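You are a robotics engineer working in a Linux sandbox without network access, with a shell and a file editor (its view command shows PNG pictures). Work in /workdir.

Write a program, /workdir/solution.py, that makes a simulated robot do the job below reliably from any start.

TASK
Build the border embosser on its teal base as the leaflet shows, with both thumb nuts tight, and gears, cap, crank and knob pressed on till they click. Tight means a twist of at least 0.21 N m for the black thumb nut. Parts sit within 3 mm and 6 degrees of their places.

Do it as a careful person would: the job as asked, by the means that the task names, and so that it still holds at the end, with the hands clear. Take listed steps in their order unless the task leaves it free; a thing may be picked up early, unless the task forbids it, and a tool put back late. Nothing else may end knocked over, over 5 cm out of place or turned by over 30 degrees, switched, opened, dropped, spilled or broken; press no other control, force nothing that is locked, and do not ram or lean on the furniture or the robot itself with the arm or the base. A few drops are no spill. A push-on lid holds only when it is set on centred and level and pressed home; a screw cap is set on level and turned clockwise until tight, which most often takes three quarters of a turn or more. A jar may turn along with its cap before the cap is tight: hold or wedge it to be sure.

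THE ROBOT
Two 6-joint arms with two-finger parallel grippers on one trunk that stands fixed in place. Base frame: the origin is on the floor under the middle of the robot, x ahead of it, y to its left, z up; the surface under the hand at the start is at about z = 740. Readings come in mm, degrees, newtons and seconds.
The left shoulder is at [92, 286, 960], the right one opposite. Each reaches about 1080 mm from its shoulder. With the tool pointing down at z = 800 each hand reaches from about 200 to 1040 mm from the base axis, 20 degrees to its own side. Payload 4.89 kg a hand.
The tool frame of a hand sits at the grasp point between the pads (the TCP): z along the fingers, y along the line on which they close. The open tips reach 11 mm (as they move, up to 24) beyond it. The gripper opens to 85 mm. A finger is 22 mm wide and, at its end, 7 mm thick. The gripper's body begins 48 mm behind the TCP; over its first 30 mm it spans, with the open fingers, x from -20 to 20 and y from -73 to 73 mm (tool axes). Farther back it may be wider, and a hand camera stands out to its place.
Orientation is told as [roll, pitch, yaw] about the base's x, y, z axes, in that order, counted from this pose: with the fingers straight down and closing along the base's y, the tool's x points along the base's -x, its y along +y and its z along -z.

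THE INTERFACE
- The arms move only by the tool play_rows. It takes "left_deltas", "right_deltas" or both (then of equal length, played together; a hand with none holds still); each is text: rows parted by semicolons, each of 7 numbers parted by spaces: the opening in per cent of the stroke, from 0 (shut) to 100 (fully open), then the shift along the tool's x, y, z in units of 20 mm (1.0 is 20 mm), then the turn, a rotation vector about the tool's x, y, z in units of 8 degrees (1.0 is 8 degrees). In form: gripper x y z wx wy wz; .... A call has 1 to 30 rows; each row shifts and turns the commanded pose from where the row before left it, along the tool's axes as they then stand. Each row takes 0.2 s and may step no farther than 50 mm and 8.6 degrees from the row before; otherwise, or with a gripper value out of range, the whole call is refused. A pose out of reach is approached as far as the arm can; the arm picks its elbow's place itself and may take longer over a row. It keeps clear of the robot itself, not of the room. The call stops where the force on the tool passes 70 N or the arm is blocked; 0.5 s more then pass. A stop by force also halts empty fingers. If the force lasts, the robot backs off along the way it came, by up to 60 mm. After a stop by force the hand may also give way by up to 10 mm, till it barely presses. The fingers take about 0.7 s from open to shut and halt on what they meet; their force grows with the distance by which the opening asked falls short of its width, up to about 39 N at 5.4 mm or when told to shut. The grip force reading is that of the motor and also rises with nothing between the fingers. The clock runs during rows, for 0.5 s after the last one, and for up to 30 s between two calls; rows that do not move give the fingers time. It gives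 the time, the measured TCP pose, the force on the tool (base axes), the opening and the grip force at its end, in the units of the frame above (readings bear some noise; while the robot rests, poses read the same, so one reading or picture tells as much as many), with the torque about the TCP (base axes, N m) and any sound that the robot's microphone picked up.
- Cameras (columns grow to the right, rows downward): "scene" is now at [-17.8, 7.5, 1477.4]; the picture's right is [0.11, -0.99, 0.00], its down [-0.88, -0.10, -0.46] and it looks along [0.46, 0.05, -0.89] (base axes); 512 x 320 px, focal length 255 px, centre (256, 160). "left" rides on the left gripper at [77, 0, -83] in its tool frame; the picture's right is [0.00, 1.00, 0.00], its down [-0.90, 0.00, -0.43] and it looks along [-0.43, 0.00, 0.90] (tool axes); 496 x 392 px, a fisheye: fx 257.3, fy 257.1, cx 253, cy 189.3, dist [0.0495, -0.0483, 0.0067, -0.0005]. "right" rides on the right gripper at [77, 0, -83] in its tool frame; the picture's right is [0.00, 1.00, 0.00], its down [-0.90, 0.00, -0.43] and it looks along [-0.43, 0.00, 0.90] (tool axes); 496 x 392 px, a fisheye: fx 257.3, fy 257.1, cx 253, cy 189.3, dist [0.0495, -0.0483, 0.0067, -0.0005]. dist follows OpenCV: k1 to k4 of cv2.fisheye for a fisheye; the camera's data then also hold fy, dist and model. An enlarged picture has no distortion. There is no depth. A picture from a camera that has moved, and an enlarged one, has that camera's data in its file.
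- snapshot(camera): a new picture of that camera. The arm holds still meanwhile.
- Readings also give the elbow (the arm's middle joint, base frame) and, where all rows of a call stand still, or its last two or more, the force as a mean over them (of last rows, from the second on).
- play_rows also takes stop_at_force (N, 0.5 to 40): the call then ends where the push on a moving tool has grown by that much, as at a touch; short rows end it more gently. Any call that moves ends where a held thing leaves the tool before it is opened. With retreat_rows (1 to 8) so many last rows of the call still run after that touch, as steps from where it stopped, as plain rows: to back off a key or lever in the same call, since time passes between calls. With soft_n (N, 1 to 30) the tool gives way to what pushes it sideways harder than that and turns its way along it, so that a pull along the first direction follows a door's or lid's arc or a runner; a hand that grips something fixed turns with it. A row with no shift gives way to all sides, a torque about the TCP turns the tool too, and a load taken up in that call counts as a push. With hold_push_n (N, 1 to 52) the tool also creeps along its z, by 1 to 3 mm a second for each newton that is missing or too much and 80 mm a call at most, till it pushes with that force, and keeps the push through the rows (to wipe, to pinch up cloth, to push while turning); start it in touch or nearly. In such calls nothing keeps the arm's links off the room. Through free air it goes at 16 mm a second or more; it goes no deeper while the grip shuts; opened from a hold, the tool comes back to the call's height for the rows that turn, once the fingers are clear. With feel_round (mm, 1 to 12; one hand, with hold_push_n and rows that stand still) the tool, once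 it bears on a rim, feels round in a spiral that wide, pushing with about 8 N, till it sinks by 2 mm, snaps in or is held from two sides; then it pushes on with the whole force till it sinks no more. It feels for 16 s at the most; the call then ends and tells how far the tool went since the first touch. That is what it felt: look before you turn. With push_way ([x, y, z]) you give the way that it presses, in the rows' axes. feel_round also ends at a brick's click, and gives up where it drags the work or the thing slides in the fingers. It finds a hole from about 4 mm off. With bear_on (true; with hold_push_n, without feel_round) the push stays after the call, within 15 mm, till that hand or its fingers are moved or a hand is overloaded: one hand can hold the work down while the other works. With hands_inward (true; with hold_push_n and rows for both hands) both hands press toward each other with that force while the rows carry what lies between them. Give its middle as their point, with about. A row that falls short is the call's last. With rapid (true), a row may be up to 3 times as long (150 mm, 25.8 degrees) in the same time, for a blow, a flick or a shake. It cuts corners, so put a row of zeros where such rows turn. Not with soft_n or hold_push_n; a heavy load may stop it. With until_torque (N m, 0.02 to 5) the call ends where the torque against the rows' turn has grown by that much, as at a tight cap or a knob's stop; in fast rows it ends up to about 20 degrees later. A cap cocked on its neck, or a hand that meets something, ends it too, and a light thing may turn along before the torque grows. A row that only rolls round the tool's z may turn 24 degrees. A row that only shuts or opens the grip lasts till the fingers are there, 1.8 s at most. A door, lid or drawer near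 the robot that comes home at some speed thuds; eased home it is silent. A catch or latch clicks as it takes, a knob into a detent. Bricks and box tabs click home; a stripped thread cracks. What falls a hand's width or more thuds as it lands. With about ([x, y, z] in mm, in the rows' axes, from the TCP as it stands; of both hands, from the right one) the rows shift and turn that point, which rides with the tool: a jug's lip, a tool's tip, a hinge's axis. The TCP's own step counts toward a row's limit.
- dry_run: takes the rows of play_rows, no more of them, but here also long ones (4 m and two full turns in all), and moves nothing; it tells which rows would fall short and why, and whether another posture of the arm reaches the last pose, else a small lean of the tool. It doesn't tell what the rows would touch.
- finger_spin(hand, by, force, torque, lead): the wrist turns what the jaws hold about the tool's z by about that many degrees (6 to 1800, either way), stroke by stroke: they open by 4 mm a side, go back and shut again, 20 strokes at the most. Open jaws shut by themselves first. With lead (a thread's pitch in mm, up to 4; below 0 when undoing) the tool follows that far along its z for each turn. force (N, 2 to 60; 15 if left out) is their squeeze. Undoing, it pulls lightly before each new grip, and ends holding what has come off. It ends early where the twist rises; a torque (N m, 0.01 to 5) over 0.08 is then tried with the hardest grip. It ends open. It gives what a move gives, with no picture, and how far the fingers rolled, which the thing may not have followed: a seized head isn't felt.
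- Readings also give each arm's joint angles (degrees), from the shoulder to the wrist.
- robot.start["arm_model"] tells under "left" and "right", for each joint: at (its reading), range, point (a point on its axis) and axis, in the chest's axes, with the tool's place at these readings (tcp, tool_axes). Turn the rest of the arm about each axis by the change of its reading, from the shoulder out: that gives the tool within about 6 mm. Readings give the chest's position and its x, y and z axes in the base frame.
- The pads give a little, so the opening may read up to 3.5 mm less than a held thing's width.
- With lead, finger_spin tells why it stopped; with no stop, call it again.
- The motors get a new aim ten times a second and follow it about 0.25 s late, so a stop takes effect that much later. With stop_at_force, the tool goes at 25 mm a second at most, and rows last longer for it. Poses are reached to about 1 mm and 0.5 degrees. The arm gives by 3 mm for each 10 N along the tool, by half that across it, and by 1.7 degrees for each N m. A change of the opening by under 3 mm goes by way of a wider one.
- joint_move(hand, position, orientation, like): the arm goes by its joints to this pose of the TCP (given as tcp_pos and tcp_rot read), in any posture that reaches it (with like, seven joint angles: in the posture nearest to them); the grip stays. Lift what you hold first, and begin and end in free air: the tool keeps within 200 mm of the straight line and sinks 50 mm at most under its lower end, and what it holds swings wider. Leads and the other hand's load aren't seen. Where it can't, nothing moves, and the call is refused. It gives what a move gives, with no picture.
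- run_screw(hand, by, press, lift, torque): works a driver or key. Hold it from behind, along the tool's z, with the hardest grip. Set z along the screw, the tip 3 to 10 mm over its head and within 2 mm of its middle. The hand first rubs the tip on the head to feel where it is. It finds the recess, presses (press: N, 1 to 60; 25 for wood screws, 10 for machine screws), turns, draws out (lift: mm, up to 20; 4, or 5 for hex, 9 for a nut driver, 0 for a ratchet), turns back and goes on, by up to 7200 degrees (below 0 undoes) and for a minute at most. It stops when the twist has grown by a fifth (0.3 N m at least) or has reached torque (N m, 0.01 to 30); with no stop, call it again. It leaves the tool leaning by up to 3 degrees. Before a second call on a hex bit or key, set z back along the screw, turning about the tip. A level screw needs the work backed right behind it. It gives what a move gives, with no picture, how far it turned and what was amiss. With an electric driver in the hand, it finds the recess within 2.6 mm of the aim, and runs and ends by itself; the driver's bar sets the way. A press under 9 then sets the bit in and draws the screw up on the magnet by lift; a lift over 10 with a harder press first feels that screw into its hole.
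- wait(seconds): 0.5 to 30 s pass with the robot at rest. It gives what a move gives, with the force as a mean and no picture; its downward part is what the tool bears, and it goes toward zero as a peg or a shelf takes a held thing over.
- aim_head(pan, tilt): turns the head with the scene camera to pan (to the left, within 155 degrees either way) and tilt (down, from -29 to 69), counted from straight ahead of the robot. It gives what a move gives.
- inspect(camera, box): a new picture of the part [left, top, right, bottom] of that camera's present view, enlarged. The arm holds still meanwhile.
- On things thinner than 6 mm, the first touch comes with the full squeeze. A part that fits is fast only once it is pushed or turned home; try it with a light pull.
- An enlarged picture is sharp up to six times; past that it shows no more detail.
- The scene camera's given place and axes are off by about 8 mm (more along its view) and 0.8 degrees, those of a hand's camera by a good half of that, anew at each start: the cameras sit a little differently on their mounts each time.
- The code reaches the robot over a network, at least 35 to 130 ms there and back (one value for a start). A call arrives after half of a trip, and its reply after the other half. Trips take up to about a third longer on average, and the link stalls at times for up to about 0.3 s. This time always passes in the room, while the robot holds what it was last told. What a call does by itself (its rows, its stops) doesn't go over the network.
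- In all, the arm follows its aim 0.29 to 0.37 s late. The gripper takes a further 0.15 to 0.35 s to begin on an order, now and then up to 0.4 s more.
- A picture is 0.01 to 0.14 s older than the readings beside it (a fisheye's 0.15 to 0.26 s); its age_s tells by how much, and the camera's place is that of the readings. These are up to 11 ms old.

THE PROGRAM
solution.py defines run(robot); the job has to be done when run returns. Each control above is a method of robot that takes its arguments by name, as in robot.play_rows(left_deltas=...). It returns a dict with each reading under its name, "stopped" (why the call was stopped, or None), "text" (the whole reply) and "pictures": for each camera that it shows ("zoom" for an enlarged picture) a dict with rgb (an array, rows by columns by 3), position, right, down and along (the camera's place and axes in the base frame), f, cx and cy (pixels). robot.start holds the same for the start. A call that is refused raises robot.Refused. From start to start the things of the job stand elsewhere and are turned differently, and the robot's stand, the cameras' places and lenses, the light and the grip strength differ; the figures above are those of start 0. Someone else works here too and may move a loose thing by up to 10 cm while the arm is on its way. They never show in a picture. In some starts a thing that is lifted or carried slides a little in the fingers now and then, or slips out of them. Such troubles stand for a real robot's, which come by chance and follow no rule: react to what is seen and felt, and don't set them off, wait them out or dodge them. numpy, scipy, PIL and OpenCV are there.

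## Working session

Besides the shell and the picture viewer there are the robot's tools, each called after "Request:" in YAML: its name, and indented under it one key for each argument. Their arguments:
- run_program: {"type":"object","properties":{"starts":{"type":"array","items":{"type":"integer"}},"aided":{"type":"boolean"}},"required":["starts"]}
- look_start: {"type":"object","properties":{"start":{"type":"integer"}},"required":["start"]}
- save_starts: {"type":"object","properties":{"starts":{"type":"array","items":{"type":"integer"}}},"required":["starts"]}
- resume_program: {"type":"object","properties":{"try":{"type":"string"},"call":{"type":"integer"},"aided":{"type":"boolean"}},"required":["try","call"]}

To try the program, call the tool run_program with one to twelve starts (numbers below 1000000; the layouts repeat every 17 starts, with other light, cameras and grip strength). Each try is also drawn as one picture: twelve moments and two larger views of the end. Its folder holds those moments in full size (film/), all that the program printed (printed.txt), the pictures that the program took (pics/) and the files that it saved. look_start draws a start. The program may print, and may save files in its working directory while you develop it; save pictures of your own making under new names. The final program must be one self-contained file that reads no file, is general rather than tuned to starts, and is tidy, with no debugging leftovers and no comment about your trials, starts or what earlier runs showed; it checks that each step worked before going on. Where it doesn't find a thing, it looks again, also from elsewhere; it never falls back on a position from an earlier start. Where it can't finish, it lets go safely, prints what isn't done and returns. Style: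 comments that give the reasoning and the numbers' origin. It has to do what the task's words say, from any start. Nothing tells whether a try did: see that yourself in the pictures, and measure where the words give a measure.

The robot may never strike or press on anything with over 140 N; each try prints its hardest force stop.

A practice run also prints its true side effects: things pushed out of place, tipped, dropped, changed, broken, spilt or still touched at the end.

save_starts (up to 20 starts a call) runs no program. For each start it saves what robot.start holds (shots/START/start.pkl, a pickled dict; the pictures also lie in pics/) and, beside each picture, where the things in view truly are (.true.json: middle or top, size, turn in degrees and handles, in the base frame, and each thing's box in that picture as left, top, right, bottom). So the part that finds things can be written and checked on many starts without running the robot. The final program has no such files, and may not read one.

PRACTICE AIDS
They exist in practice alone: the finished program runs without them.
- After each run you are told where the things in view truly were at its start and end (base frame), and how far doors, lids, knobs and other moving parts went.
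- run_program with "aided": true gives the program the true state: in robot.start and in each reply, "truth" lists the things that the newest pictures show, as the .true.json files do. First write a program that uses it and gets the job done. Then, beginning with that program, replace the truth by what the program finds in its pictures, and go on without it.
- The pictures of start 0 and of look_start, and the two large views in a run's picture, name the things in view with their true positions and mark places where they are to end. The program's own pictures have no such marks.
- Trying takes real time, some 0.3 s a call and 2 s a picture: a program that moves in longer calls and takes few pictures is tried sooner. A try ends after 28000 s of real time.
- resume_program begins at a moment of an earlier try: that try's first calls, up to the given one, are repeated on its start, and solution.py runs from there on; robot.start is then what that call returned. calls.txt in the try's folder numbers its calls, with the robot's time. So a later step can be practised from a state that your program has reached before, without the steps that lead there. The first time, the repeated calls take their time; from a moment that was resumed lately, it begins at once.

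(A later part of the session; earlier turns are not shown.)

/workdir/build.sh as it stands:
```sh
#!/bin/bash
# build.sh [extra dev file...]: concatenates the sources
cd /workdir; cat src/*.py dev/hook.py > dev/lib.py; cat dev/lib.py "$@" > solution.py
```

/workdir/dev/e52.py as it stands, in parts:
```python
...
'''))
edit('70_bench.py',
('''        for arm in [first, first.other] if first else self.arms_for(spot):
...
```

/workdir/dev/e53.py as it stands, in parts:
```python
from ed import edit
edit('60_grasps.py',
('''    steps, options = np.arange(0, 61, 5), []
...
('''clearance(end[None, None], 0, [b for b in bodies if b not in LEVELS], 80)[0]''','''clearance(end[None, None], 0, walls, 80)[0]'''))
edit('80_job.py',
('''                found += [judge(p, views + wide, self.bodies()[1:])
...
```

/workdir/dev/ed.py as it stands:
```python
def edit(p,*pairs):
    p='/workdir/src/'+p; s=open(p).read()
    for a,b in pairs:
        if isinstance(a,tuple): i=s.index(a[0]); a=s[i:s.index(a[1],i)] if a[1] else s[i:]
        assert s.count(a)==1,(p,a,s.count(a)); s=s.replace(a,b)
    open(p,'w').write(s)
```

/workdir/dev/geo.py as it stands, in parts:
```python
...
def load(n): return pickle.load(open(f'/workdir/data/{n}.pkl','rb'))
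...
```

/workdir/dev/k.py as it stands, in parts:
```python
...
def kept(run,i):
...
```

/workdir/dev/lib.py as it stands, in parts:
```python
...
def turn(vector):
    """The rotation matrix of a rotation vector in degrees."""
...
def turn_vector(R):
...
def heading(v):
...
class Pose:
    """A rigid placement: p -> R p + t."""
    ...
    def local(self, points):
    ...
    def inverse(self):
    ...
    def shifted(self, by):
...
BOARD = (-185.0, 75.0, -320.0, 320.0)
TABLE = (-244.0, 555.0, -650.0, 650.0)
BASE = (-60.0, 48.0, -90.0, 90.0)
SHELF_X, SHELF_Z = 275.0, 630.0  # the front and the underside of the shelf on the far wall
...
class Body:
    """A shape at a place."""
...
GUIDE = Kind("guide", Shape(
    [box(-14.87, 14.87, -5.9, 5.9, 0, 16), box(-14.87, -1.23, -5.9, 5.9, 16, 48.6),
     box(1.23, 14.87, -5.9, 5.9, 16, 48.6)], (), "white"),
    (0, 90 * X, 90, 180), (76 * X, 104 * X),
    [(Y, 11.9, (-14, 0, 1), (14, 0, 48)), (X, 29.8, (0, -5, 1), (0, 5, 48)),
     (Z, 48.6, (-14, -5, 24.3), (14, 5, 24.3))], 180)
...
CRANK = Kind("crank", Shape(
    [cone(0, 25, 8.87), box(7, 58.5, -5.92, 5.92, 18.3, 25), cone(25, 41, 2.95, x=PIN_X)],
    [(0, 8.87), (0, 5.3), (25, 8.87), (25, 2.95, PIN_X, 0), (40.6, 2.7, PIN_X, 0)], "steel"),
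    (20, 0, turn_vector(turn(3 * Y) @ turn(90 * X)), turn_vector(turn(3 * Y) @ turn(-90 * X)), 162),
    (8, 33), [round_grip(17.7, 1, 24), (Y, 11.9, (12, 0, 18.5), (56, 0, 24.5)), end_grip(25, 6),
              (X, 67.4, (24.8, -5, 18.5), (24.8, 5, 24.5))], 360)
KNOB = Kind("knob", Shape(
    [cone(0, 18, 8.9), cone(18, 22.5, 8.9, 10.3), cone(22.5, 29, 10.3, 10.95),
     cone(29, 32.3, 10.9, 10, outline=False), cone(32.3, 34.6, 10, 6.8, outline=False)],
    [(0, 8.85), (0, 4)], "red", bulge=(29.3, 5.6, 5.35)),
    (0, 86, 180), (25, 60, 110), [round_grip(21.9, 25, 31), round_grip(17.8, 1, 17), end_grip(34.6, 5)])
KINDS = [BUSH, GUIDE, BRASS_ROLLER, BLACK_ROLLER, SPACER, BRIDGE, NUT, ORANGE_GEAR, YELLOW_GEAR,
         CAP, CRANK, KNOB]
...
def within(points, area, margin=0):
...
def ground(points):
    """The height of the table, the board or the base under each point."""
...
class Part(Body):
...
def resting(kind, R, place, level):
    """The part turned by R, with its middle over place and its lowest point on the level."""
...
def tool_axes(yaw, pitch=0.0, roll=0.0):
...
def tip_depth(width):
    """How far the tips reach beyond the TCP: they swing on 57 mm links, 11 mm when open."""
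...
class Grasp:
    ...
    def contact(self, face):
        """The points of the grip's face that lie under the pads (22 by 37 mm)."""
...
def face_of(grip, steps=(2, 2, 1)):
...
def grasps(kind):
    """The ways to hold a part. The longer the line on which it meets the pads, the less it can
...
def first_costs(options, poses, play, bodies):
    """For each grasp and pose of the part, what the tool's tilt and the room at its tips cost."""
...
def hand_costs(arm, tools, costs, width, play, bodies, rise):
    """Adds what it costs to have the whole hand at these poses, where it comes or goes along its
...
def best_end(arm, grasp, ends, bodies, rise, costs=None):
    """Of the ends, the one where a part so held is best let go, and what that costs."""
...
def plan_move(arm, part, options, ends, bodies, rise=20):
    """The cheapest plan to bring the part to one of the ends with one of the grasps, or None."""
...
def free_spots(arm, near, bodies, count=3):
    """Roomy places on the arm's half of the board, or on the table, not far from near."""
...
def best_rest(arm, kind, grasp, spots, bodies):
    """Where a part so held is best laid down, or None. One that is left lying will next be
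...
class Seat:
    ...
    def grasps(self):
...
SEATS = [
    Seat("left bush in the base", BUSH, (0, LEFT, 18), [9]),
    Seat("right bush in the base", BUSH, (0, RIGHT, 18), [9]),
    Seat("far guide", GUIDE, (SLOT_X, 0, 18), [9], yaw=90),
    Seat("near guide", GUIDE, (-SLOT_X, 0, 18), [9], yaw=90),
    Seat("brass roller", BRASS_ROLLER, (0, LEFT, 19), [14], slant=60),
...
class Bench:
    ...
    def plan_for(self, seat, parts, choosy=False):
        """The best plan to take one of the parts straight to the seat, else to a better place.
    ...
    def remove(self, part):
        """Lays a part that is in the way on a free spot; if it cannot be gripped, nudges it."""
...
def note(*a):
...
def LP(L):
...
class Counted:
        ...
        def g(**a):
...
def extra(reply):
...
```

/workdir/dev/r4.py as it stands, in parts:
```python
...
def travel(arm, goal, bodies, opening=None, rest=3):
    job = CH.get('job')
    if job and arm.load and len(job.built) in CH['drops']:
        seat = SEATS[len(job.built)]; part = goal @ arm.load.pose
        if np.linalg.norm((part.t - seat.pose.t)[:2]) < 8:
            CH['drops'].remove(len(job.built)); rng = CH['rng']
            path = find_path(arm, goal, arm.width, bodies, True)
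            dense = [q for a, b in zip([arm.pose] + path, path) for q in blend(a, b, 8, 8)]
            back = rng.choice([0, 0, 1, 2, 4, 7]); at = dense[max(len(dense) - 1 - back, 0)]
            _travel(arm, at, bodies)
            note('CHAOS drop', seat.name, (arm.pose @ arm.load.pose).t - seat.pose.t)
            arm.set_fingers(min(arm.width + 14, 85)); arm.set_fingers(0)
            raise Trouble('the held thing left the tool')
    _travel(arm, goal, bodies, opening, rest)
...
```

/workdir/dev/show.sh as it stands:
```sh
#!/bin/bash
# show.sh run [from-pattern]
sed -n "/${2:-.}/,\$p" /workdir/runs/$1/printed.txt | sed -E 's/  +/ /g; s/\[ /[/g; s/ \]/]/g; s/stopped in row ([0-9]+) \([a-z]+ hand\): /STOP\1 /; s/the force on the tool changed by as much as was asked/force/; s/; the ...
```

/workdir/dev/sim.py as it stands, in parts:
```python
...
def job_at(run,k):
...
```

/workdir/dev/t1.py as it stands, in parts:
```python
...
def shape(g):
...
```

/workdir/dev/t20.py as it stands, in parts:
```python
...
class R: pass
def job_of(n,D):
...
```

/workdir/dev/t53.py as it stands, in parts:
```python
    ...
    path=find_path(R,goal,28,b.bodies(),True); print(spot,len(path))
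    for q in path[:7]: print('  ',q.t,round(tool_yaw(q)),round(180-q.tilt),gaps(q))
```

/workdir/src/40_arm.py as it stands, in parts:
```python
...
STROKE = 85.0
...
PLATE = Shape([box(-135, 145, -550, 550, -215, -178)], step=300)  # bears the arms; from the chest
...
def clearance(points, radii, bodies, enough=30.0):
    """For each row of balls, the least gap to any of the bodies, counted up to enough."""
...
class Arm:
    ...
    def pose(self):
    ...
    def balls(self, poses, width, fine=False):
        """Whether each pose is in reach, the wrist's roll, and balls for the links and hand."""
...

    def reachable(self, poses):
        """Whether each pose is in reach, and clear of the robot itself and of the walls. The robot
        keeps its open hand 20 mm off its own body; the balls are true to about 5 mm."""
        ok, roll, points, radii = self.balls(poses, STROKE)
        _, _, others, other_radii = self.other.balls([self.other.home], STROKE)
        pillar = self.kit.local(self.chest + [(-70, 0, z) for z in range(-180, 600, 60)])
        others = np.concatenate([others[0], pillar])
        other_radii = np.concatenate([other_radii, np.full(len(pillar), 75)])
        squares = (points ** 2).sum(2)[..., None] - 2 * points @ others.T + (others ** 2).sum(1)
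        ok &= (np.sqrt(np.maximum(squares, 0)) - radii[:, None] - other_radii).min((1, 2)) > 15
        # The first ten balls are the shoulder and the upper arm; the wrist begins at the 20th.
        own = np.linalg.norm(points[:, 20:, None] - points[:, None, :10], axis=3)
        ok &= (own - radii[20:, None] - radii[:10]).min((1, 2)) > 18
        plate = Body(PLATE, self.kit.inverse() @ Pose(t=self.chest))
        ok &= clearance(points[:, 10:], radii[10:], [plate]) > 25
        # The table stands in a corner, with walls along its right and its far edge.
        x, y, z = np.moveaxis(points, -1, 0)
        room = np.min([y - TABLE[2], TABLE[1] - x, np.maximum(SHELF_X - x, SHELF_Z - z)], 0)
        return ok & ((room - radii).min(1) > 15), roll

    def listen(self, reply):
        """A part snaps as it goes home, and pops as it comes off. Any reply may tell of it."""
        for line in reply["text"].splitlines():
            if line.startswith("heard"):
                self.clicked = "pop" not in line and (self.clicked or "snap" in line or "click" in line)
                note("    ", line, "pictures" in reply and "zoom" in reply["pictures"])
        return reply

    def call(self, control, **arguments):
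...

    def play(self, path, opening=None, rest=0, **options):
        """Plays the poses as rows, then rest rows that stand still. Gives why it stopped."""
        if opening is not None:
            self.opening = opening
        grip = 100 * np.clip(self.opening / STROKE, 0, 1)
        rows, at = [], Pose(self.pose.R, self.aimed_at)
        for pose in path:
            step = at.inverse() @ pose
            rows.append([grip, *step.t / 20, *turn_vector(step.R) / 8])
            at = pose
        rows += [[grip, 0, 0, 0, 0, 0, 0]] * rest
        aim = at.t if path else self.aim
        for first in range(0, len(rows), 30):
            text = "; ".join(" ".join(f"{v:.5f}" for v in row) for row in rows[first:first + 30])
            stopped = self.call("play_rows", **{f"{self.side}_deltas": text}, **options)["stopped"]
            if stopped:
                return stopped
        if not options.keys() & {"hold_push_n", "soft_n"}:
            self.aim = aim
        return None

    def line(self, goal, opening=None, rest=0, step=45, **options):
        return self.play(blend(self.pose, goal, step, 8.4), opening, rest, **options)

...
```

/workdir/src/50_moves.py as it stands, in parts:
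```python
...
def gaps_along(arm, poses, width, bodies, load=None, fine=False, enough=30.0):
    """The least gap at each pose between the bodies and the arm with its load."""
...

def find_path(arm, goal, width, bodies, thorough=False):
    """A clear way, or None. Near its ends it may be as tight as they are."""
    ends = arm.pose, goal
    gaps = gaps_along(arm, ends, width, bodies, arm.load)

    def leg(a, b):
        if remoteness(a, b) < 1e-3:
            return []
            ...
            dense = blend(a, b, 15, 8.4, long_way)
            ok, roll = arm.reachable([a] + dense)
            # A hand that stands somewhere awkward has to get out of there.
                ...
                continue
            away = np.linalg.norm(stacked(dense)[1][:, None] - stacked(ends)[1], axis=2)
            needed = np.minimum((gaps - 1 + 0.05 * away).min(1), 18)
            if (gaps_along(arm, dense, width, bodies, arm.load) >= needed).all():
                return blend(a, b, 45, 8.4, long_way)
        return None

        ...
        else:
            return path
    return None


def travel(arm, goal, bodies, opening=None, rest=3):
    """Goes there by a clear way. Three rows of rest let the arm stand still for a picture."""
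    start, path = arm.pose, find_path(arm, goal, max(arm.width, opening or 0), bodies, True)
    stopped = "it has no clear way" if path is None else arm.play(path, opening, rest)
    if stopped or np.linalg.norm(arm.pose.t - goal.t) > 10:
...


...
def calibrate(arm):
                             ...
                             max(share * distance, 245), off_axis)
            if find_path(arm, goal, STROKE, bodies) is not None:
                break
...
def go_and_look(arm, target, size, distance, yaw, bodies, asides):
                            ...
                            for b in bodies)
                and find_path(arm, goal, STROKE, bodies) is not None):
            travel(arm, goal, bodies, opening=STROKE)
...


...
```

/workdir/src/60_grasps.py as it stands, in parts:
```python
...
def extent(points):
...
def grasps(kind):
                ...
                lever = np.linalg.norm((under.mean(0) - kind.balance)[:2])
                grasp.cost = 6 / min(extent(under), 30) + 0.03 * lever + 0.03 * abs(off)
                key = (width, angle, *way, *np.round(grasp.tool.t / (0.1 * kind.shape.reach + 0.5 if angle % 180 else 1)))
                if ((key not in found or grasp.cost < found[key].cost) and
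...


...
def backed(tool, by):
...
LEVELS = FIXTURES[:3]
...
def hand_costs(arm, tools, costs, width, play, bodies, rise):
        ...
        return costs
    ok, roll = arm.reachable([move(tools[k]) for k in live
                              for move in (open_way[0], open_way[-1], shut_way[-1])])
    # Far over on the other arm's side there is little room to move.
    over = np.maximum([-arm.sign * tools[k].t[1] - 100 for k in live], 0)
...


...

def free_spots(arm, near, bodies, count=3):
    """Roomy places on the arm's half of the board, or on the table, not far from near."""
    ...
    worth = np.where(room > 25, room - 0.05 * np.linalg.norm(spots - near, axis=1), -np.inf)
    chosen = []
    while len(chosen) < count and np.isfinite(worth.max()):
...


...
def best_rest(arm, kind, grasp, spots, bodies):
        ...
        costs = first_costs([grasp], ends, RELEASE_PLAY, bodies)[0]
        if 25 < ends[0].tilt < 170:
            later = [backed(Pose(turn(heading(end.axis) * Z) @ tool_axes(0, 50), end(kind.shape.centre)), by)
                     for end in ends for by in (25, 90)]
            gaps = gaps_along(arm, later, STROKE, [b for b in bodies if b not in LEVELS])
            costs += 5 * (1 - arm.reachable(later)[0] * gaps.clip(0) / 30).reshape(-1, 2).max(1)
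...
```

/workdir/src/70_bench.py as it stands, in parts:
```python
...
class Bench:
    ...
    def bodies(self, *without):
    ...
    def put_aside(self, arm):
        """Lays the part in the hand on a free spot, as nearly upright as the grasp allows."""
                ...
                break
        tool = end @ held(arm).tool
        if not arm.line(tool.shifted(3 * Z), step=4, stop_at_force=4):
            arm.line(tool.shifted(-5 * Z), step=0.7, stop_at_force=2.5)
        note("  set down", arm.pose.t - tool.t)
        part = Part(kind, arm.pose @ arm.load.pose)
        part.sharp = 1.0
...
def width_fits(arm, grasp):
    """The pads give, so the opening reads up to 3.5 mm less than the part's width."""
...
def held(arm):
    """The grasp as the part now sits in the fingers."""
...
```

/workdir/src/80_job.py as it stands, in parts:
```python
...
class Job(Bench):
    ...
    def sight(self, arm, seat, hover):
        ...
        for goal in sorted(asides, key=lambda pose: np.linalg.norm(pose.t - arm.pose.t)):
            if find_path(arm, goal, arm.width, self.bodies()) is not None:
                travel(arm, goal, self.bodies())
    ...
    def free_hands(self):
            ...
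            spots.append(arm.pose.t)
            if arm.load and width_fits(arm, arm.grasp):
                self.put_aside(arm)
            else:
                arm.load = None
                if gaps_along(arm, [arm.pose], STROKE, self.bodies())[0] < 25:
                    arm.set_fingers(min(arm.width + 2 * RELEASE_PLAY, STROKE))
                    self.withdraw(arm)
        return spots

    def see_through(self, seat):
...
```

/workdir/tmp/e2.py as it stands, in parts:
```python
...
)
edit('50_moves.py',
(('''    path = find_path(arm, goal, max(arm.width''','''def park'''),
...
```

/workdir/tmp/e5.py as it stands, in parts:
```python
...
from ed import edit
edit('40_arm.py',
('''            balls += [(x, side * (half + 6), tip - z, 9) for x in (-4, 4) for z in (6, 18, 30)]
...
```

```bash
cd /workdir/dev; cat > e54.py <<'EOF'
from ed import edit
edit('40_arm.py',
(('    def reachable(self, poses):','    def listen('),'''    def reachable(self, poses):
        """For each pose: whether it is in reach and clear of the walls and of the robot itself, the
        wrist's roll, and the gap to the robot itself. The robot keeps 20 mm off its own body, as
        if its hand were open; the balls are true to about 5 mm."""
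        ok, roll, points, radii = self.balls(poses, STROKE)
        _, _, others, other_radii = self.other.balls([self.other.home], STROKE)
        pillar = self.kit.local(self.chest + [(-70, 0, z) for z in range(-180, 600, 60)])
        others = np.concatenate([others[0], pillar])
        other_radii = np.concatenate([other_radii, np.full(len(pillar), 75)])
        squares = (points ** 2).sum(2)[..., None] - 2 * points @ others.T + (others ** 2).sum(1)
        # The first ten balls are the shoulder and the upper arm; the wrist begins at the 20th.
        own = np.linalg.norm(points[:, 20:, None] - points[:, None, :10], axis=3)
        plate = Body(PLATE, self.kit.inverse() @ Pose(t=self.chest))
        gap = np.min([(np.sqrt(np.maximum(squares, 0)) - radii[:, None] - other_radii).min((1, 2)),
                      (own - radii[20:, None] - radii[:10]).min((1, 2)),
                      clearance(points[:, 10:], radii[10:], [plate], 40) - 7], 0)
        # The table stands in a corner, with walls along its right and its far edge.
        x, y, z = np.moveaxis(points, -1, 0)
        room = np.min([y - TABLE[2], TABLE[1] - x, np.maximum(SHELF_X - x, SHELF_Z - z)], 0)
        return ok & (gap > 18) & ((room - radii).min(1) > 15), roll, gap

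'''),
(('    def play(self, path','    def line('),'''    def rows(self, path):
        """The argument that takes the hand through these poses."""
        grip = 100 * np.clip(self.opening / STROKE, 0, 1)
        steps = [a.inverse() @ b for a, b in zip([Pose(self.pose.R, self.aimed_at), *path], path)]
        rows = [(grip, *step.t / 20, *turn_vector(step.R) / 8) for step in steps]
        return {f"{self.side}_deltas": "; ".join(" ".join(f"{v:.5f}" for v in r) for r in rows)}

    def would_follow(self, path):
        """Asks the robot itself. Its dry run takes 30 rows, but they may be long."""
        try:
            reply = self.robot.dry_run(**self.rows(path[::-1][::len(path) // 30 + 1][::-1]))
        except self.robot.Refused:
            return False
        note("  dry run:", reply["text"][:230]) if "fall short" in reply["text"] else None
        return "fall short" not in self.listen(reply)["text"]

    def play(self, path, opening=None, rest=0, **options):
        """Plays the poses as rows, then rest rows that stand still. Gives why it stopped."""
        if opening is not None:
            self.opening = opening
        aim = path[-1].t if path else self.aim
        path = [*path, *[path[-1] if path else Pose(self.pose.R, self.aimed_at)] * rest]
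        for first in range(0, len(path), 30):
            if first and np.linalg.norm(self.pose.t - path[first - 1].t) > 10:
                return "it fell short"
            stopped = self.call("play_rows", **self.rows(path[first:first + 30]), **options)["stopped"]
            if stopped:
                return stopped
        if not options.keys() & {"hold_push_n", "soft_n"}:
            self.aim = aim
        return None

'''))
edit('50_moves.py',
('''def find_path(arm, goal, width, bodies, thorough=False):
    """A clear way, or None. Near its ends it may be as tight as they are."""
    ends = arm.pose, goal
    gaps = gaps_along(arm, ends, width, bodies, arm.load)
''','''def clear_paths(arm, goal, width, bodies, thorough=False):
    """Yields ways that keep 18 mm off things and 28 mm off the robot itself. Near their ends they
    may be as tight as these are."""
    ends = arm.pose, goal
    gaps, own_gaps = gaps_along(arm, ends, width, bodies, arm.load), arm.reachable(ends)[2]
'''),
('ok, roll = arm.reachable([a] + dense)','ok, roll, own = arm.reachable([a] + dense)'),
('''            needed = np.minimum((gaps - 1 + 0.05 * away).min(1), 18)
            if (gaps_along(arm, dense, width, bodies, arm.load) >= needed).all():
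''','''            needed = np.minimum((gaps - 1 + 0.05 * away).min(1), 18)
            if ((own[1:] >= np.minimum((own_gaps - 2 + 0.02 * away).min(1), 28)).all()
                    and (gaps_along(arm, dense, width, bodies, arm.load) >= needed).all()):
'''),
('''        else:
            return path
    return None
''','''        else:
            yield path


def has_way(arm, goal, width, bodies):
    return next(clear_paths(arm, goal, width, bodies), None) is not None
'''),
('''    start, path = arm.pose, find_path(arm, goal, max(arm.width, opening or 0), bodies, True)
''','''    paths = itertools.islice(clear_paths(arm, goal, max(arm.width, opening or 0), bodies, True), 30)
    start, path = arm.pose, next((path for path in paths if not path or arm.would_follow(path)), None)
'''),
('if find_path(arm, goal, STROKE, bodies) is not None:','if has_way(arm, goal, STROKE, bodies):'),
('and find_path(arm, goal, STROKE, bodies) is not None):','and has_way(arm, goal, STROKE, bodies)):'))
edit('60_grasps.py',
('''    ok, roll = arm.reachable([move(tools[k]) for k in live
                              for move in (open_way[0], open_way[-1], shut_way[-1])])
''','''    ok, roll, own = arm.reachable([move(tools[k]) for k in live
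                                   for move in (open_way[0], open_way[-1], shut_way[-1])])
    costs[live] += np.maximum(28 - own.reshape(-1, 3).min(1), 0) / 5
'''))
edit('80_job.py',('if find_path(arm, goal, arm.width, self.bodies()) is not None:','if has_way(arm, goal, arm.width, self.bodies()):'),
('''            if arm.load and width_fits(arm, arm.grasp):
                self.put_aside(arm)
            else:
''','''            if arm.load and width_fits(arm, arm.grasp):
                try:
                    self.put_aside(arm)
                except Trouble as trouble:
                    print(f"It is set down where it is: {trouble}")
                    part = Part(arm.load.kind, arm.pose @ arm.load.pose)
                    self.set_down(arm, arm.pose.shifted((ground(part.centre) - part.lowest + 2) * Z))
            else:
'''))
edit('70_bench.py',('''        tool = end @ held(arm).tool
        if not arm.line(tool.shifted(3 * Z)''','''        return self.set_down(arm, end @ held(arm).tool)

    def set_down(self, arm, tool):
        if not arm.line(tool.shifted(3 * Z)'''))
EOF
python e54.py; cd ..; sed -i 's/find_path(arm, goal, arm.width, bodies, True)/next(clear_paths(arm, goal, arm.width, bodies, True))/' dev/r4.py; ./build.sh; grep -n "find_path" src/*.py dev/t20.py dev/t53.py; cat dev/t20.py; dev/show.sh 023_start109 "step 3" 150 | head -28
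```

```text
dev/t53.py:16:    path=find_path(R,goal,28,b.bodies(),True); print(spot,len(path))
"""plan all seats offline on the detected parts"""
from geo import *
class R: pass
def job_of(n,D):
    r=R(); r.start=pickle.load(open(f'shots/{n%17}/start.pkl','rb')); b=Job(r)
    for a in b.arms: kR,kt,a.lean,a.mount,a.bias=D[a.side]; a.kit=Pose(kR,kt)
    return b
def rehearse(b,verbose=False):
    out=[]
    for s in SEATS:
        if s in b.built: continue
        for k in range(5):
            c=[p for p in b.loose if p.kind is s.kind]
            if not c: out.append(f'{s.name}:NONE'); break
            t0=time.process_time(); pl=b.plan_for(s,c,k==0); dt=time.process_time()-t0
            if dt>8: out.append(f'({dt:.0f}s)')
            if not pl: out.append(f'{s.name}:STUCK {[(p.centre.round(),round(p.pose.tilt)) for p in c]}'); b.loose.remove(c[0]); break
            b.loose.remove(pl.part)
            d=f'{s.kind.name} {pl.arm.side[0]} t{pl.part.pose.tilt:.0f} w{pl.grasp.width} z{pl.grasp.tool.t[2]-tip_depth(pl.grasp.width):.1f} s{pl.grasp.slant} p{pl.play} c{pl.cost:.1f}'
            if pl.direct:
                if pl.cost>3.5 or verbose or k: out.append(d)
                break
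            spots=free_spots(pl.arm,pl.part.centre,b.bodies())
            end=best_rest(pl.arm,s.kind,pl.grasp,spots,b.bodies())
            if s.kind is CRANK and end.tilt<1: end=resting(CRANK,end.R@turn(20*Y),end(CRANK.shape.centre),ground(end.t)+2).pose
            out.append('ASIDE '+d+f' ->t{end.tilt:.0f}'); b.loose.append(Part(s.kind,end.shifted(-2*Z))); b.loose[-1].sharp=1
        b.built[s]=Part(s.kind,s.pose)
    return out
if __name__=='__main__':
  for n in map(int,sys.argv[1:]):
    D=load(n); b=job_of(n,D); t0=time.process_time()
    b.loose=[Part(KINDS[i],Pose(R_,t)) for i,R_,t in pickle.load(open(f'data/{n}_parts.pkl','rb'))]+[Part(BRIDGE,Pose(None,(-130,0,19)))]
    out=rehearse(b,len(sys.argv)==2)
    print(n,f'{time.process_time()-t0:.0f}s',' | '.join(out),flush=True)
 754 k19 === step 3 near guide after call 138
 771 k20 examined guide [-223.91 -27.85 5.87] 90 [('guide', array([-0.52, 0.09, 0.25]), 90, 0.88, 0.96)]
 781 k20 plan left False 29.8 90 -15.79 5 1.57
 788 k20 hover [-0.09 -0.24 -0.14] 0.9
 792 k21 gripped 29.8 0.0 22.7 [0.41 -0.09 -2.22] [-0.6 1.4 8.3]
near guide: the fingers missed the guide
 796 k21 look round [-209.82 -29.31 104.84]
 837 k22 in seat [-0.93 -1.15 -8.1] 2.92 0.32 0.0 -108.57
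 837 k23 fallen []
 872 k24 examined guide [-221.87 -21.72 5.9] 90 [('bush', array([-4.14, 27.86, 1.64]), 0, 0.86, 0.87), ('guide', array([-0.53, 0.23, 0.08]), 90, 0.91,
 892 k24 plan right False 29.8 90 -15.79 5 1.68
 901 k24 hover [-0.17 0.39 -0.11] 0.9
 907 k25 gripped 29.8 0.3 26.7 [-1.2 1.18 -1.7] [0.1 -0.2 6.6]
near guide: the fingers missed the guide
 911 k25 look round [-202.95 -23.47 102.04]
 949 k26 in seat [-0.64 1.47 -8.99] 2.59 0.3 0.0 -107.92
 949 k27 fallen []
 974 k28 examined guide [-222.09 -21.39 5.91] 90 [('guide', array([-0.12, -0.37, 0.29]), 90, 0.86, 0.96)]
 980 k28 plan right False 29.8 90 -15.79 5 1.8
 988 k28 hover [0.03 -0.04 0.08] 0.89
 994 k29 gripped 29.8 0.3 25.8 [-1.29 -0.21 -1.08] [0.2 -0.9 3.7]
near guide: the fingers missed the guide
 998 k29 look round [-208.25 -23.77 104.14]
 1035 k30 in seat [-0.75 1.22 -7.38] 3.05 0.43 0.0 -83.69
 1035 k31 fallen []
 1047 k32 examined guide [-224.07 -31.26 5.96] 90 [('guide', array([-0.56, -0.04, -0.07]), 90, 0.87, 0.94)]
 1051 k32 plan left False 29.8 60 21.82 5 5.75
 1055 k32 hover [0.08 0.19 0.06] 0.91
```

```bash
cd /workdir/dev; export OMP_NUM_THREADS=1; cat > t54.py <<'EOF'
from sim import *
b=job_at('023_start109',3)
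for i in (25,29):
    tag,vs,p=kept('023_start109',i); b.loose=LP(kept.extra['loose']); g=[q for q in b.loose if q.kind is GUIDE][0]
    pl=b.plan_for(SEATS[3],[g],True); t=pl.start@pl.grasp.tool
    print(g.centre,g.pose.axis,pl.arm.side,pl.grasp.width,round(pl.cost,2),'tip',t(tip_depth(29.8)*Z),'tilt',round(180-t.tilt),'closing',t.R[:,1])
    c=pl.grasp.tool.local(pl.grasp.contact(face_of(pl.grasp.grip))); print('  bite',tip_depth(29.8)-c[:,2].min())
EOF
python t54.py; python k.py 023_start109 26 30; python -c "
from PIL import Image
im=Image.open('/workdir/tmp/s.png'); im.crop((0,0,800,400)).save('/workdir/tmp/s.png')"
```

```text
Traceback (most recent call last):
  File "/workdir/dev/t54.py", line 4, in <module>
    tag,vs,p=kept('023_start109',i); b.loose=LP(kept.extra['loose']); g=[q for q in b.loose if q.kind is GUIDE][0]
                                                ~~~~~~~~~~^^^^^^^^^
TypeError: 'NoneType' object is not subscriptable
```

```bash
cd /workdir/dev; export OMP_NUM_THREADS=1; sed -i 's/for i in (25,29)/for i in (24,28)/' t54.py; python t54.py; python k.py 023_start109 25 29; python -c "
from PIL import Image
im=Image.open('/workdir/tmp/s.png'); im.crop((0,0,800,400)).save('/workdir/tmp/s.png')"
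```

```text
[-222.4   -21.49    5.98] [-0.97  0.23  0.  ] left 29.8 1.61 tip [-206.25  -25.32   10.45] tilt 0 closing [0.23 0.97 0.  ]
  bite 0.5
[-222.21  -21.75    6.2 ] [-0.98  0.22 -0.  ] left 29.8 1.43 tip [-206.05  -25.41   10.76] tilt 0 closing [ 0.22  0.98 -0.  ]
  bite 0.5
```

```bash
cd /workdir/dev; export OMP_NUM_THREADS=1; cat > e55.py <<'EOF'
from ed import edit
edit('60_grasps.py',
('''                grasp.cost = 6 / min(extent(under), 30) + 0.03 * lever + 0.03 * abs(off)
''','''                # The hand stops up to 1.5 mm off, and with too little bite rides over the part.
                bite = tip_depth(width) - grasp.tool.local(under)[:, 2].min()
                grasp.cost = (6 / min(extent(under), 30) + 0.03 * (lever + abs(off))
                              + 0.45 * max(4 - bite, 0))
'''))
EOF
python e55.py; cd ..; ./build.sh; cd dev; python t54.py; sed -i 's/path=find_path(R,goal,28,b.bodies(),True)/path=next(clear_paths(R,goal,28,b.bodies(),True))/; s/path\[:7\]/path[:4]/' t53.py; python t53.py; cd ..; ls data | grep parts | tr '\n' ' '; (python dev/t20.py 17 18 19 20 22 23 24 > tmp/a.txt 2>&1 &  python dev/t20.py 25 26 28 29 31 32 33 > tmp/b.txt 2>&1; wait); cat tmp/a.txt tmp/b.txt | sed -E 's/ASIDE /A:/g; s/ p5 / /g' | cut -c1-620
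```

```text
[-222.4   -21.49    5.98] [-0.97  0.23  0.  ] left 29.8 1.62 tip [-206.26  -25.31    6.95] tilt 0 closing [0.23 0.97 0.  ]
  bite 4.0
[-222.21  -21.75    6.2 ] [-0.98  0.22 -0.  ] left 29.8 1.47 tip [-206.04  -25.42    7.26] tilt 0 closing [ 0.22  0.98 -0.  ]
  bite 4.0
[-216.37  261.89   54.86] 154.58308285672564 164.79973216312732 home L [ 23.3  359.58 419.29] [ 450.   439.9 1159.9]
roll 90 other 24 (29,3) pillar 23 plate 31 True
[50, -380, 2] 35
   [-205.06  235.08   66.32] 150 15 roll 88 other 21 (29,3) pillar 31 plate 43 True
   [-196.06  220.88   73.68] 146 15 roll 85 other 25 (29,3) pillar 38 plate 52 True
   [-187.06  206.68   81.03] 142 15 roll 82 other 31 (29,3) pillar 45 plate 61 True
   [-177.19  185.78   85.31] 135 14 roll 76 other 42 (28,3) pillar 54 plate 68 True
[-50, -140, 13] 34
   [-205.06  235.08   66.32] 150 15 roll 88 other 21 (29,3) pillar 31 plate 43 True
   [-196.21  219.2    72.  ] 142 15 roll 81 other 26 (29,3) pillar 38 plate 49 True
   [-187.36  203.31   77.68] 135 15 roll 75 other 33 (29,3) pillar 46 plate 56 True
   [-178.51  187.43   83.35] 127 14 roll 68 other 43 (29,3) pillar 53 plate 64 True
17_parts.pkl 18_parts.pkl 19_parts.pkl 20_parts.pkl 22_parts.pkl 23_parts.pkl 24_parts.pkl 25_parts.pkl 26_parts.pkl 28_parts.pkl 29_parts.pkl 31_parts.pkl 32_parts.pkl 33_parts.pkl 17 42s A:black roller r t90 w7.7 z46.8 s90 c1.5 ->t90 | black roller r t90 w7.7 z73.1 s45 c3.8 | A:thumb nut l t0 w28.3 z6.7 s30 c2.6 ->t0 | thumb nut l t0 w28.3 z6.6 s0 c1.4 | A:thumb nut r t90 w28.3 z-2.4 s75 c3.8 ->t44 | thumb nut r t44 w28.3 z7.2 s0 c2.9
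18 24s bush r t7 w20.8 z10.5 s0 c4.1 | crank r t10 w17.7 z18.2 s0 c4.3
19 29s A:spacer r t90 w17.7 z16.8 s45 c4.2 ->t0 | spacer r t0 w17.7 z13.8 s0 c1.3 | bush r t7 w20.8 z10.5 s0 c3.8
20 31s A:bush r t90 w20.8 z-5.0 s90 c3.7 ->t63 | A:bush r t63 w20.8 z5.5 s30 c3.3 ->t0 | bush r t0 w20.8 z10.5 s0 c3.0 | A:yellow gear l t0 w17.6 z11.3 s15 c2.8 ->t0 | yellow gear l t0 w17.6 z10.5 s0 c2.4
22 38s black roller r t90 w7.7 z73.1 s45 c5.0 | A:spacer l t90 w17.7 z32.5 s45 c4.7 ->t0 | spacer l t0 w17.7 z13.8 s0 c1.3 | bush r t0 w20.8 z10.5 s0 c3.7 | bush r t0 w20.8 z11.5 s0 c4.6 | A:thumb nut r t0 w28.3 z7.3 s30 c2.6 ->t0 | A:thumb nut r t0 w28.3 z6.8 s15 c1.7 ->t0 | thumb nut l t0 w28.3 z6.6 s0 c2.7 | A:crank r t90 w67.4 z7.5 s90 c2.8 ->t90 | A:crank r t90 w67.4 z12.1 s45 c4.7 ->t20 | A:crank r t20 w11.9 z14.1 s45 c2.0 ->t20 | A:crank r t20 w11.9 z14.1 s45 c1.9 ->t20 | A:crank r t20 w11.9 z14.1 s45 c1.9 ->t20
23 28s A:black roller r t90 w7.7 z64.8 s90 c1.0 ->t90 | black roller r t90 w7.7 z73.1 s45 c3.5 | A:spacer l t0 w17.7 z14.0 s15 c1.8 ->t0 | spacer l t0 w17.7 z13.8 s0 c1.3 | bush l t8 w20.8 z10.5 s0 c3.8 | crank r t32 w17.7 z8.4 s0 c3.8
24 30s A:guide l t90 w29.8 z-15.8 s90 c1.6 ->t90 | A:guide l t90 w29.8 z12.8 s45 c4.1 ->t0 | guide l t0 w11.9 z24.4 s0 c1.0 | A:bush l t63 w20.8 z6.5 s45 c3.5 ->t0 | bush l t0 w20.8 z10.5 s0 c3.0 | A:thumb nut l t90 w28.3 z-8.3 s75 c3.3 ->t44 | thumb nut l t44 w28.3 z7.2 s0 c3.0
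25 42s A:guide r t90 w29.8 z11.1 s90 c1.3 ->t90 | A:guide r t90 w29.8 z12.8 s45 c3.9 ->t0 | guide r t0 w29.8 z19.6 s0 c0.9 | A:spacer r t90 w17.7 z24.0 s45 c4.1 ->t0 | spacer r t0 w17.7 z13.8 s0 c1.3
26 34s A:spacer l t66 w17.7 z21.1 s60 c3.5 ->t0 | spacer l t0 w17.7 z13.8 s0 c1.3 | A:spacer r t90 w17.7 z9.4 s60 c4.3 ->t0 | spacer r t0 w17.7 z13.8 s0 c1.3
28 42s A:guide r t1 w29.8 z8.4 s60 c8.2 ->t0 | guide r t0 w29.8 z19.6 s0 c1.0 | A:spacer l t90 w17.7 z24.0 s45 c4.2 ->t0 | spacer l t0 w17.7 z13.8 s0 c1.3 | A:bush r t73 w20.8 z-3.8 s75 c1.9 ->t63 | A:bush r t63 w20.8 z5.5 s30 c3.4 ->t0 | bush r t0 w20.8 z10.5 s0 c3.0 | A:yellow gear l t40 w17.6 z11.3 s30 c2.9 ->t0 | yellow gear l t0 w17.6 z10.5 s0 c2.3 | A:cap l t180 w15.8 z-37.9 s135 c5.9 ->t90 | A:cap l t90 w15.8 z1.0 s30 c5.9 ->t0 | cap l t0 w15.8 z3.5 s0 c2.2
29 34s A:guide l t0 w11.9 z33.7 s15 c2.6 ->t0 | guide l t0 w11.9 z24.4 s0 c1.0 | A:bush r t180 w11.7 z-39.1 s135 c5.5 ->t90 | A:bush r t90 w20.8 z1.6 s45 c4.7 ->t0 | bush r t0 w20.8 z10.5 s0 c3.0 | A:thumb nut r t90 w28.3 z0.8 s60 c4.5 ->t0 | thumb nut r t0 w28.3 z6.6 s0 c1.4 | A:knob l t0 w21.9 z21.6 s30 c2.7 ->t0 | knob l t0 w21.9 z23.5 s0 c1.6
31 32s A:bush r t180 w11.7 z-36.8 s120 c4.9 ->t90 | A:bush r t90 w20.8 z1.6 s45 c4.6 ->t0 | bush r t0 w20.8 z10.5 s0 c3.0 | A:orange gear r t26 w17.6 z11.3 s15 c2.5 ->t0 | orange gear r t0 w17.6 z10.5 s0 c2.3 | A:knob r t86 w21.9 z1.0 s90 c3.5 ->t86 | A:knob r t86 w21.9 z17.6 s45 c4.1 ->t0 | knob r t0 w21.9 z23.5 s0 c1.6
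32 36s A:guide l t0 w11.9 z27.0 s15 c1.2 ->t0 | guide l t0 w11.9 z24.4 s0 c0.9 | A:black roller r t90 w31.1 z21.3 s90 c2.5 ->t90 | black roller r t90 w7.7 z73.1 s45 c3.5 | bush l t10 w20.8 z10.5 s0 c3.6 | A:cap l t0 w15.8 z3.7 s15 c2.4 ->t0 | cap l t0 w15.8 z3.5 s0 c2.2 | crank r t20 w17.7 z19.2 s0 c4.2
33 30s bush l t0 w20.8 z11.5 s0 c3.9 | bush l t0 w20.8 z11.5 s0 c4.7 | A:crank r t90 w25 z-11.3 s90 c2.6 ->t90 | A:crank r t90 w67.4 z12.1 s45 c4.7 ->t20 | crank r t20 w17.7 z7.4 s0 c2.4
```

```bash
cd /workdir; export OMP_NUM_THREADS=1; cat > dev/t55.py <<'EOF'
from t20 import *
n=22; D=load(n); b=job_of(n,D)
b.built={s:Part(s.kind,s.pose) for s in SEATS[:16]}; s=SEATS[16]
b.loose=[p for p in [Part(KINDS[i],Pose(R_,t)) for i,R_,t in pickle.load(open(f'data/{n}_parts.pkl','rb'))] if p.kind in (CRANK,KNOB)]
print([(p.kind.name,p.centre) for p in b.loose])
for a in b.arms:
    c=[best_end(a,g,s.ends(),b.bodies(),s.entry+6)[1] for g in s.grasps]; print(a.side,len(c),np.isfinite(c).sum(),min(c))
for k in range(4):
    c=[p for p in b.loose if p.kind is CRANK]; pl=b.plan_for(s,c,k==0); print(c[0].centre,round(c[0].pose.yaw),round(c[0].pose.tilt),pl.arm.side,pl.direct,pl.grasp.width,round(pl.cost,1),[ (p:=plan_move(a,c[0],s.grasps,s.ends(),b.bodies(c[0]),s.entry+6)) and round(p.cost,1) for a in b.arms])
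    if pl.direct: break
    b.loose.remove(pl.part); end=best_rest(pl.arm,CRANK,pl.grasp,free_spots(pl.arm,pl.part.centre,b.bodies()),b.bodies())
    if end.tilt<1: end=resting(CRANK,end.R@turn(20*Y),end(CRANK.shape.centre),ground(end.t)+2).pose
    b.loose.append(Part(CRANK,end.shifted(-2*Z))); b.loose[-1].sharp=1
EOF
python dev/t55.py; dev/show.sh 023_start107 "step 16" 120 | grep -E "plan|aside"
```

```text
[('knob', array([ 18.04, 348.95,  17.28])), ('crank', array([-201.89,  -77.63,    7.57]))]
left 44 40 0.6074791396134163
right 44 40 0.6095656509450673
[-201.89  -77.63    7.57] -79 90 right False 67.4 2.8 [None, None]
[ -70.   -160.     18.67] -120 90 right False 67.4 4.7 [None, None]
[-150.  -380.    13.8] -120 20 right False 11.9 2.0 [None, None]
[-150.  -380.    13.8] 150 20 right False 11.9 1.9 [None, None]
 2398 k108 plan left False 25 90 -11.33 5 2.06
 2425 k110 aside [-29.5 164.82 21.97] 90.0
 2469 k112 plan left False 25 90 -11.33 5 1.8
 2496 k114 aside [-29.5 184.82 21.97] 90.0
 2533 k116 plan left False 67.4 45 12.1 5 4.6
 2560 k118 aside [-130. 304.85 13.] 0.0
 2567 k119 aside [-54.82 406.29 5.03] 20.0
 2590 k121 plan right True 17.7 0 9.36 5 3.46
 2640 k125 plan left True 21.9 0 24.0 5 1.64
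```

```bash
cd /workdir/dev; export OMP_NUM_THREADS=1; cat > e56.py <<'EOF'
from ed import edit
edit('60_grasps.py',
(('def free_spots(','    chosen = []'),'''@cache
def level_spots(arm):
    """Places on the arm's half of the board or the table, and for each the share of turns and
    leans of the hand with which the arm gets there easily."""
    spots = np.array([(x, arm.sign * y, 0.0) for x in range(-150, 51, 20) for y in range(60, 421, 20)])
    spots[:, 2] = ground(spots)
    spots = spots[(within(spots, BOARD, 30) | ~within(spots, BOARD, -45)) & ~within(spots, BASE, -45)]
    turns = [turn(35 * way) @ tool_axes(yaw) for way in (X, Y, -X, -Y) for yaw in (-100, 0, 100)]
    ok, _, gap = arm.reachable([Pose(R, spot + 30 * Z) for spot in spots for R in turns])
    return spots, (ok & (gap > 28)).reshape(len(spots), -1).mean(1)


def free_spots(arm, near, bodies, count=3):
    """Roomy places in easy reach, not far from near. That place itself has proved awkward."""
    spots, ease = level_spots(arm)
    room = clearance((spots + 8 * Z)[:, None], 0, [b for b in bodies if b not in LEVELS], 70)
    away = np.linalg.norm((spots - near)[:, :2], axis=1)
    worth = np.where((room > 25) & (away > 40), room + 60 * ease - 0.05 * away, -np.inf)
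'''))
EOF
python e56.py; cd ..; ./build.sh; python dev/t55.py | tail -4; (python dev/t20.py 17 18 19 20 22 23 24 > tmp/a.txt 2>&1 &  python dev/t20.py 25 26 28 29 31 32 33 > tmp/b.txt 2>&1; wait); for f in tmp/a.txt tmp/b.txt; do while read l; do echo "$(echo $l | cut -d' ' -f1-2) asides $(echo $l | grep -o ASIDE | wc -l) $(echo $l | grep -oE 'STUCK|NONE') $(echo $l | tr '|' '\n' | grep -E 'c([5-9]|1[0-9])\.' | tr '\n' '|')"; done < $f; done
```

```text
[-201.89  -77.63    7.57] -79 90 right False 67.4 2.8 [None, None]
[ -70.   -160.     18.67] -120 90 right False 67.4 4.7 [None, None]
[ -70.  -380.    13.8] -120 20 right False 11.9 1.3 [None, None]
[ -90.  -420.    13.8] 150 20 right False 11.9 1.2 [None, None]
17 46s asides 3  
18 24s asides 0  
19 24s asides 1  
20 30s asides 3  
22 38s asides 7  22 38s black roller r t90 w7.7 z73.1 s45 p5 c5.0 |
23 29s asides 2  
24 29s asides 4  
25 45s asides 3  
26 33s asides 2  
28 38s asides 7  28 38s ASIDE guide r t1 w29.8 z8.4 s60 p5 c8.2 ->t0 | ASIDE cap l t180 w15.8 z-37.9 s135 p5 c5.9 ->t90 | ASIDE cap l t90 w15.8 z1.0 s30 p5 c6.1 ->t0 |
29 31s asides 5   ASIDE bush l t180 w11.7 z-39.1 s135 p5 c5.5 ->t90 |
31 28s asides 5  
32 35s asides 3  
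33 27s asides 2  
```

```bash
cd /workdir; export OMP_NUM_THREADS=1; cat > dev/t56.py <<'EOF'
from t20 import *
n=22; D=load(n); b=job_of(n,D)
b.built={s:Part(s.kind,s.pose) for s in SEATS[:16]}; s=SEATS[16]; a=b.arms[1]
for g in s.grasps[:44:2]: print(round(heading(g.tool.R[:,1])),round(g.tool.t[2]-tip_depth(17.7),1),round(g.cost,2),end=' | ')
for at in ([-70,-380,0],[-70,-160,11]):
  print()
  for yaw in range(-180,180,30):
    p=resting(CRANK,turn(yaw*Z)@CRANK.rests[0],np.array(at,float),at[2]); b.loose=[p]
    f=first_costs(s.grasps,[p.pose],5,b.bodies(p))[:,0]; h=hand_costs(a,[p.pose@g.tool for g in s.grasps],f,17.7,5,b.bodies(p),20)
    e=np.array([best_end(a,g,s.ends(),b.bodies(p),s.entry+6)[1] for g in s.grasps]) if yaw==-180 else e
    print(yaw,np.isfinite(f).sum(),np.isfinite(h).sum(),np.isfinite(h+e).sum(),end=' | ')
EOF
python dev/t56.py
```

```text
90 -0.5 0.7 | 90 -2.5 0.7 | 90 1.8 0.72 | 90 6.1 0.79 | 90 4.1 0.75 | 90 8.4 0.84 | 90 12.6 1.04 | 90 10.6 0.94 | 90 14.9 1.19 | 90 19.2 1.94 | 90 17.2 1.44 | -90 -0.5 0.7 | -90 -2.5 0.7 | -90 1.8 0.72 | -90 6.1 0.79 | -90 4.1 0.75 | -90 8.4 0.84 | -90 12.6 1.04 | -90 10.6 0.94 | -90 14.9 1.19 | -90 19.2 1.94 | -90 17.2 1.44 | 
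-180 38 0 0 | -150 38 0 0 | -120 38 0 0 | -90 38 38 38 | -60 38 38 38 | -30 38 19 19 | 0 38 38 38 | 30 38 38 38 | 60 38 38 38 | 90 38 38 38 | 120 38 0 0 | 150 38 0 0 | 
-180 38 38 38 | -150 38 38 38 | -120 38 38 38 | -90 38 38 38 | -60 38 38 38 | -30 38 38 38 | 0 38 38 38 | 30 38 19 19 | 60 38 19 19 | 90 38 38 38 | 120 38 38 38 | 150 38 38 38 | 
```

```bash
cd /workdir/dev; export OMP_NUM_THREADS=1; cat > e57.py <<'EOF'
from ed import edit
edit('60_grasps.py',
('''        if 25 < ends[0].tilt < 170:
            later = [backed(Pose(turn(heading(end.axis) * Z) @ tool_axes(0, 50), end(kind.shape.centre)), by)
                     for end in ends for by in (25, 90)]
''','''        if 10 < ends[0].tilt < 170:
            leaning = tool_axes(0, min(ends[0].tilt, 50))
            later = [backed(Pose(turn(heading(end.axis) * Z) @ leaning, end(kind.shape.centre)), by)
                     for end in ends for by in (25, 90)]
'''))
EOF
python e57.py; cd ..; ./build.sh; python dev/t55.py | tail -4
./build.sh dev/r1.py; python dev/lint.py solution.py | head -5
```

```text
[-201.89  -77.63    7.57] -79 90 right False 67.4 2.8 [None, None]
[ -70.   -160.     18.67] -120 90 right False 67.4 4.7 [None, None]
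[ -70.  -380.    13.8] -120 20 right False 11.9 1.3 [None, None]
[  50.  -380.    13.8] 150 20 right True 17.7 2.3 [np.float64(3.6), np.float64(2.3)]
undefined kind in set_down
```

```bash
cd /workdir; sed -i 's/        part = Part(kind, arm.pose @ arm.load.pose)/        part = Part(arm.load.kind, arm.pose @ arm.load.pose)/' src/70_bench.py; grep -n "def set_down" -A 12 src/70_bench.py; ./build.sh dev/r1.py; python dev/lint.py solution.py | head -5; cat dev/lint.py | head -40
```

```text
233:    def set_down(self, arm, tool):
234-        if not arm.line(tool.shifted(3 * Z), step=4, stop_at_force=4):
235-            arm.line(tool.shifted(-5 * Z), step=0.7, stop_at_force=2.5)
236-        note("  set down", arm.pose.t - tool.t)
237-        part = Part(arm.load.kind, arm.pose @ arm.load.pose)
238-        part.sharp = 1.0
239-        self.loose.append(part)
240-        self.let_go(arm, 7)
241-        self.withdraw(arm)
242-        return part
243-
244-    def nudge(self, part):
245-        """Pushes a part out of a corner where the fingers cannot get round it."""
import ast,sys,builtins,symtable
src=open(sys.argv[1]).read(); T=symtable.symtable(src,'s','exec')
top={s.get_name() for s in T.get_symbols() if s.is_assigned() or s.is_imported() or s.is_namespace()}|set(dir(builtins))
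used=set()
def walk(t):
    for s in t.get_symbols():
        if s.is_referenced() and (s.is_global() or t is T):
            used.add(s.get_name())
            if s.get_name() not in top: print('undefined',s.get_name(),'in',t.get_name())
        if t.get_type()=='function' and s.is_local() and not s.is_referenced() and not s.is_free() and not s.get_name().startswith(('_','.')) and s.get_name()!='self' and len(sys.argv)>2 and not any(s.get_name() in [x.get_name() for x in c.get_symbols()] for c in t.get_children()): print('unused local',s.get_name(),'in',t.get_name())
    for c in t.get_children(): walk(c)
walk(T)
if len(sys.argv)>2:
    print('unused',sorted(top-set(dir(builtins))-used))
    A=ast.parse(src); attrs={n.attr for n in ast.walk(A) if isinstance(n,ast.Attribute) and isinstance(n.ctx,ast.Load)}
    print('unused methods',[f.name for c in ast.walk(A) if isinstance(c,ast.ClassDef) for f in c.body if isinstance(f,ast.FunctionDef) and f.name not in attrs and f.name[0]!='_'])
    print('unused attrs',{n.attr for n in ast.walk(A) if isinstance(n,ast.Attribute) and isinstance(n.ctx,ast.Store)}-attrs)
```

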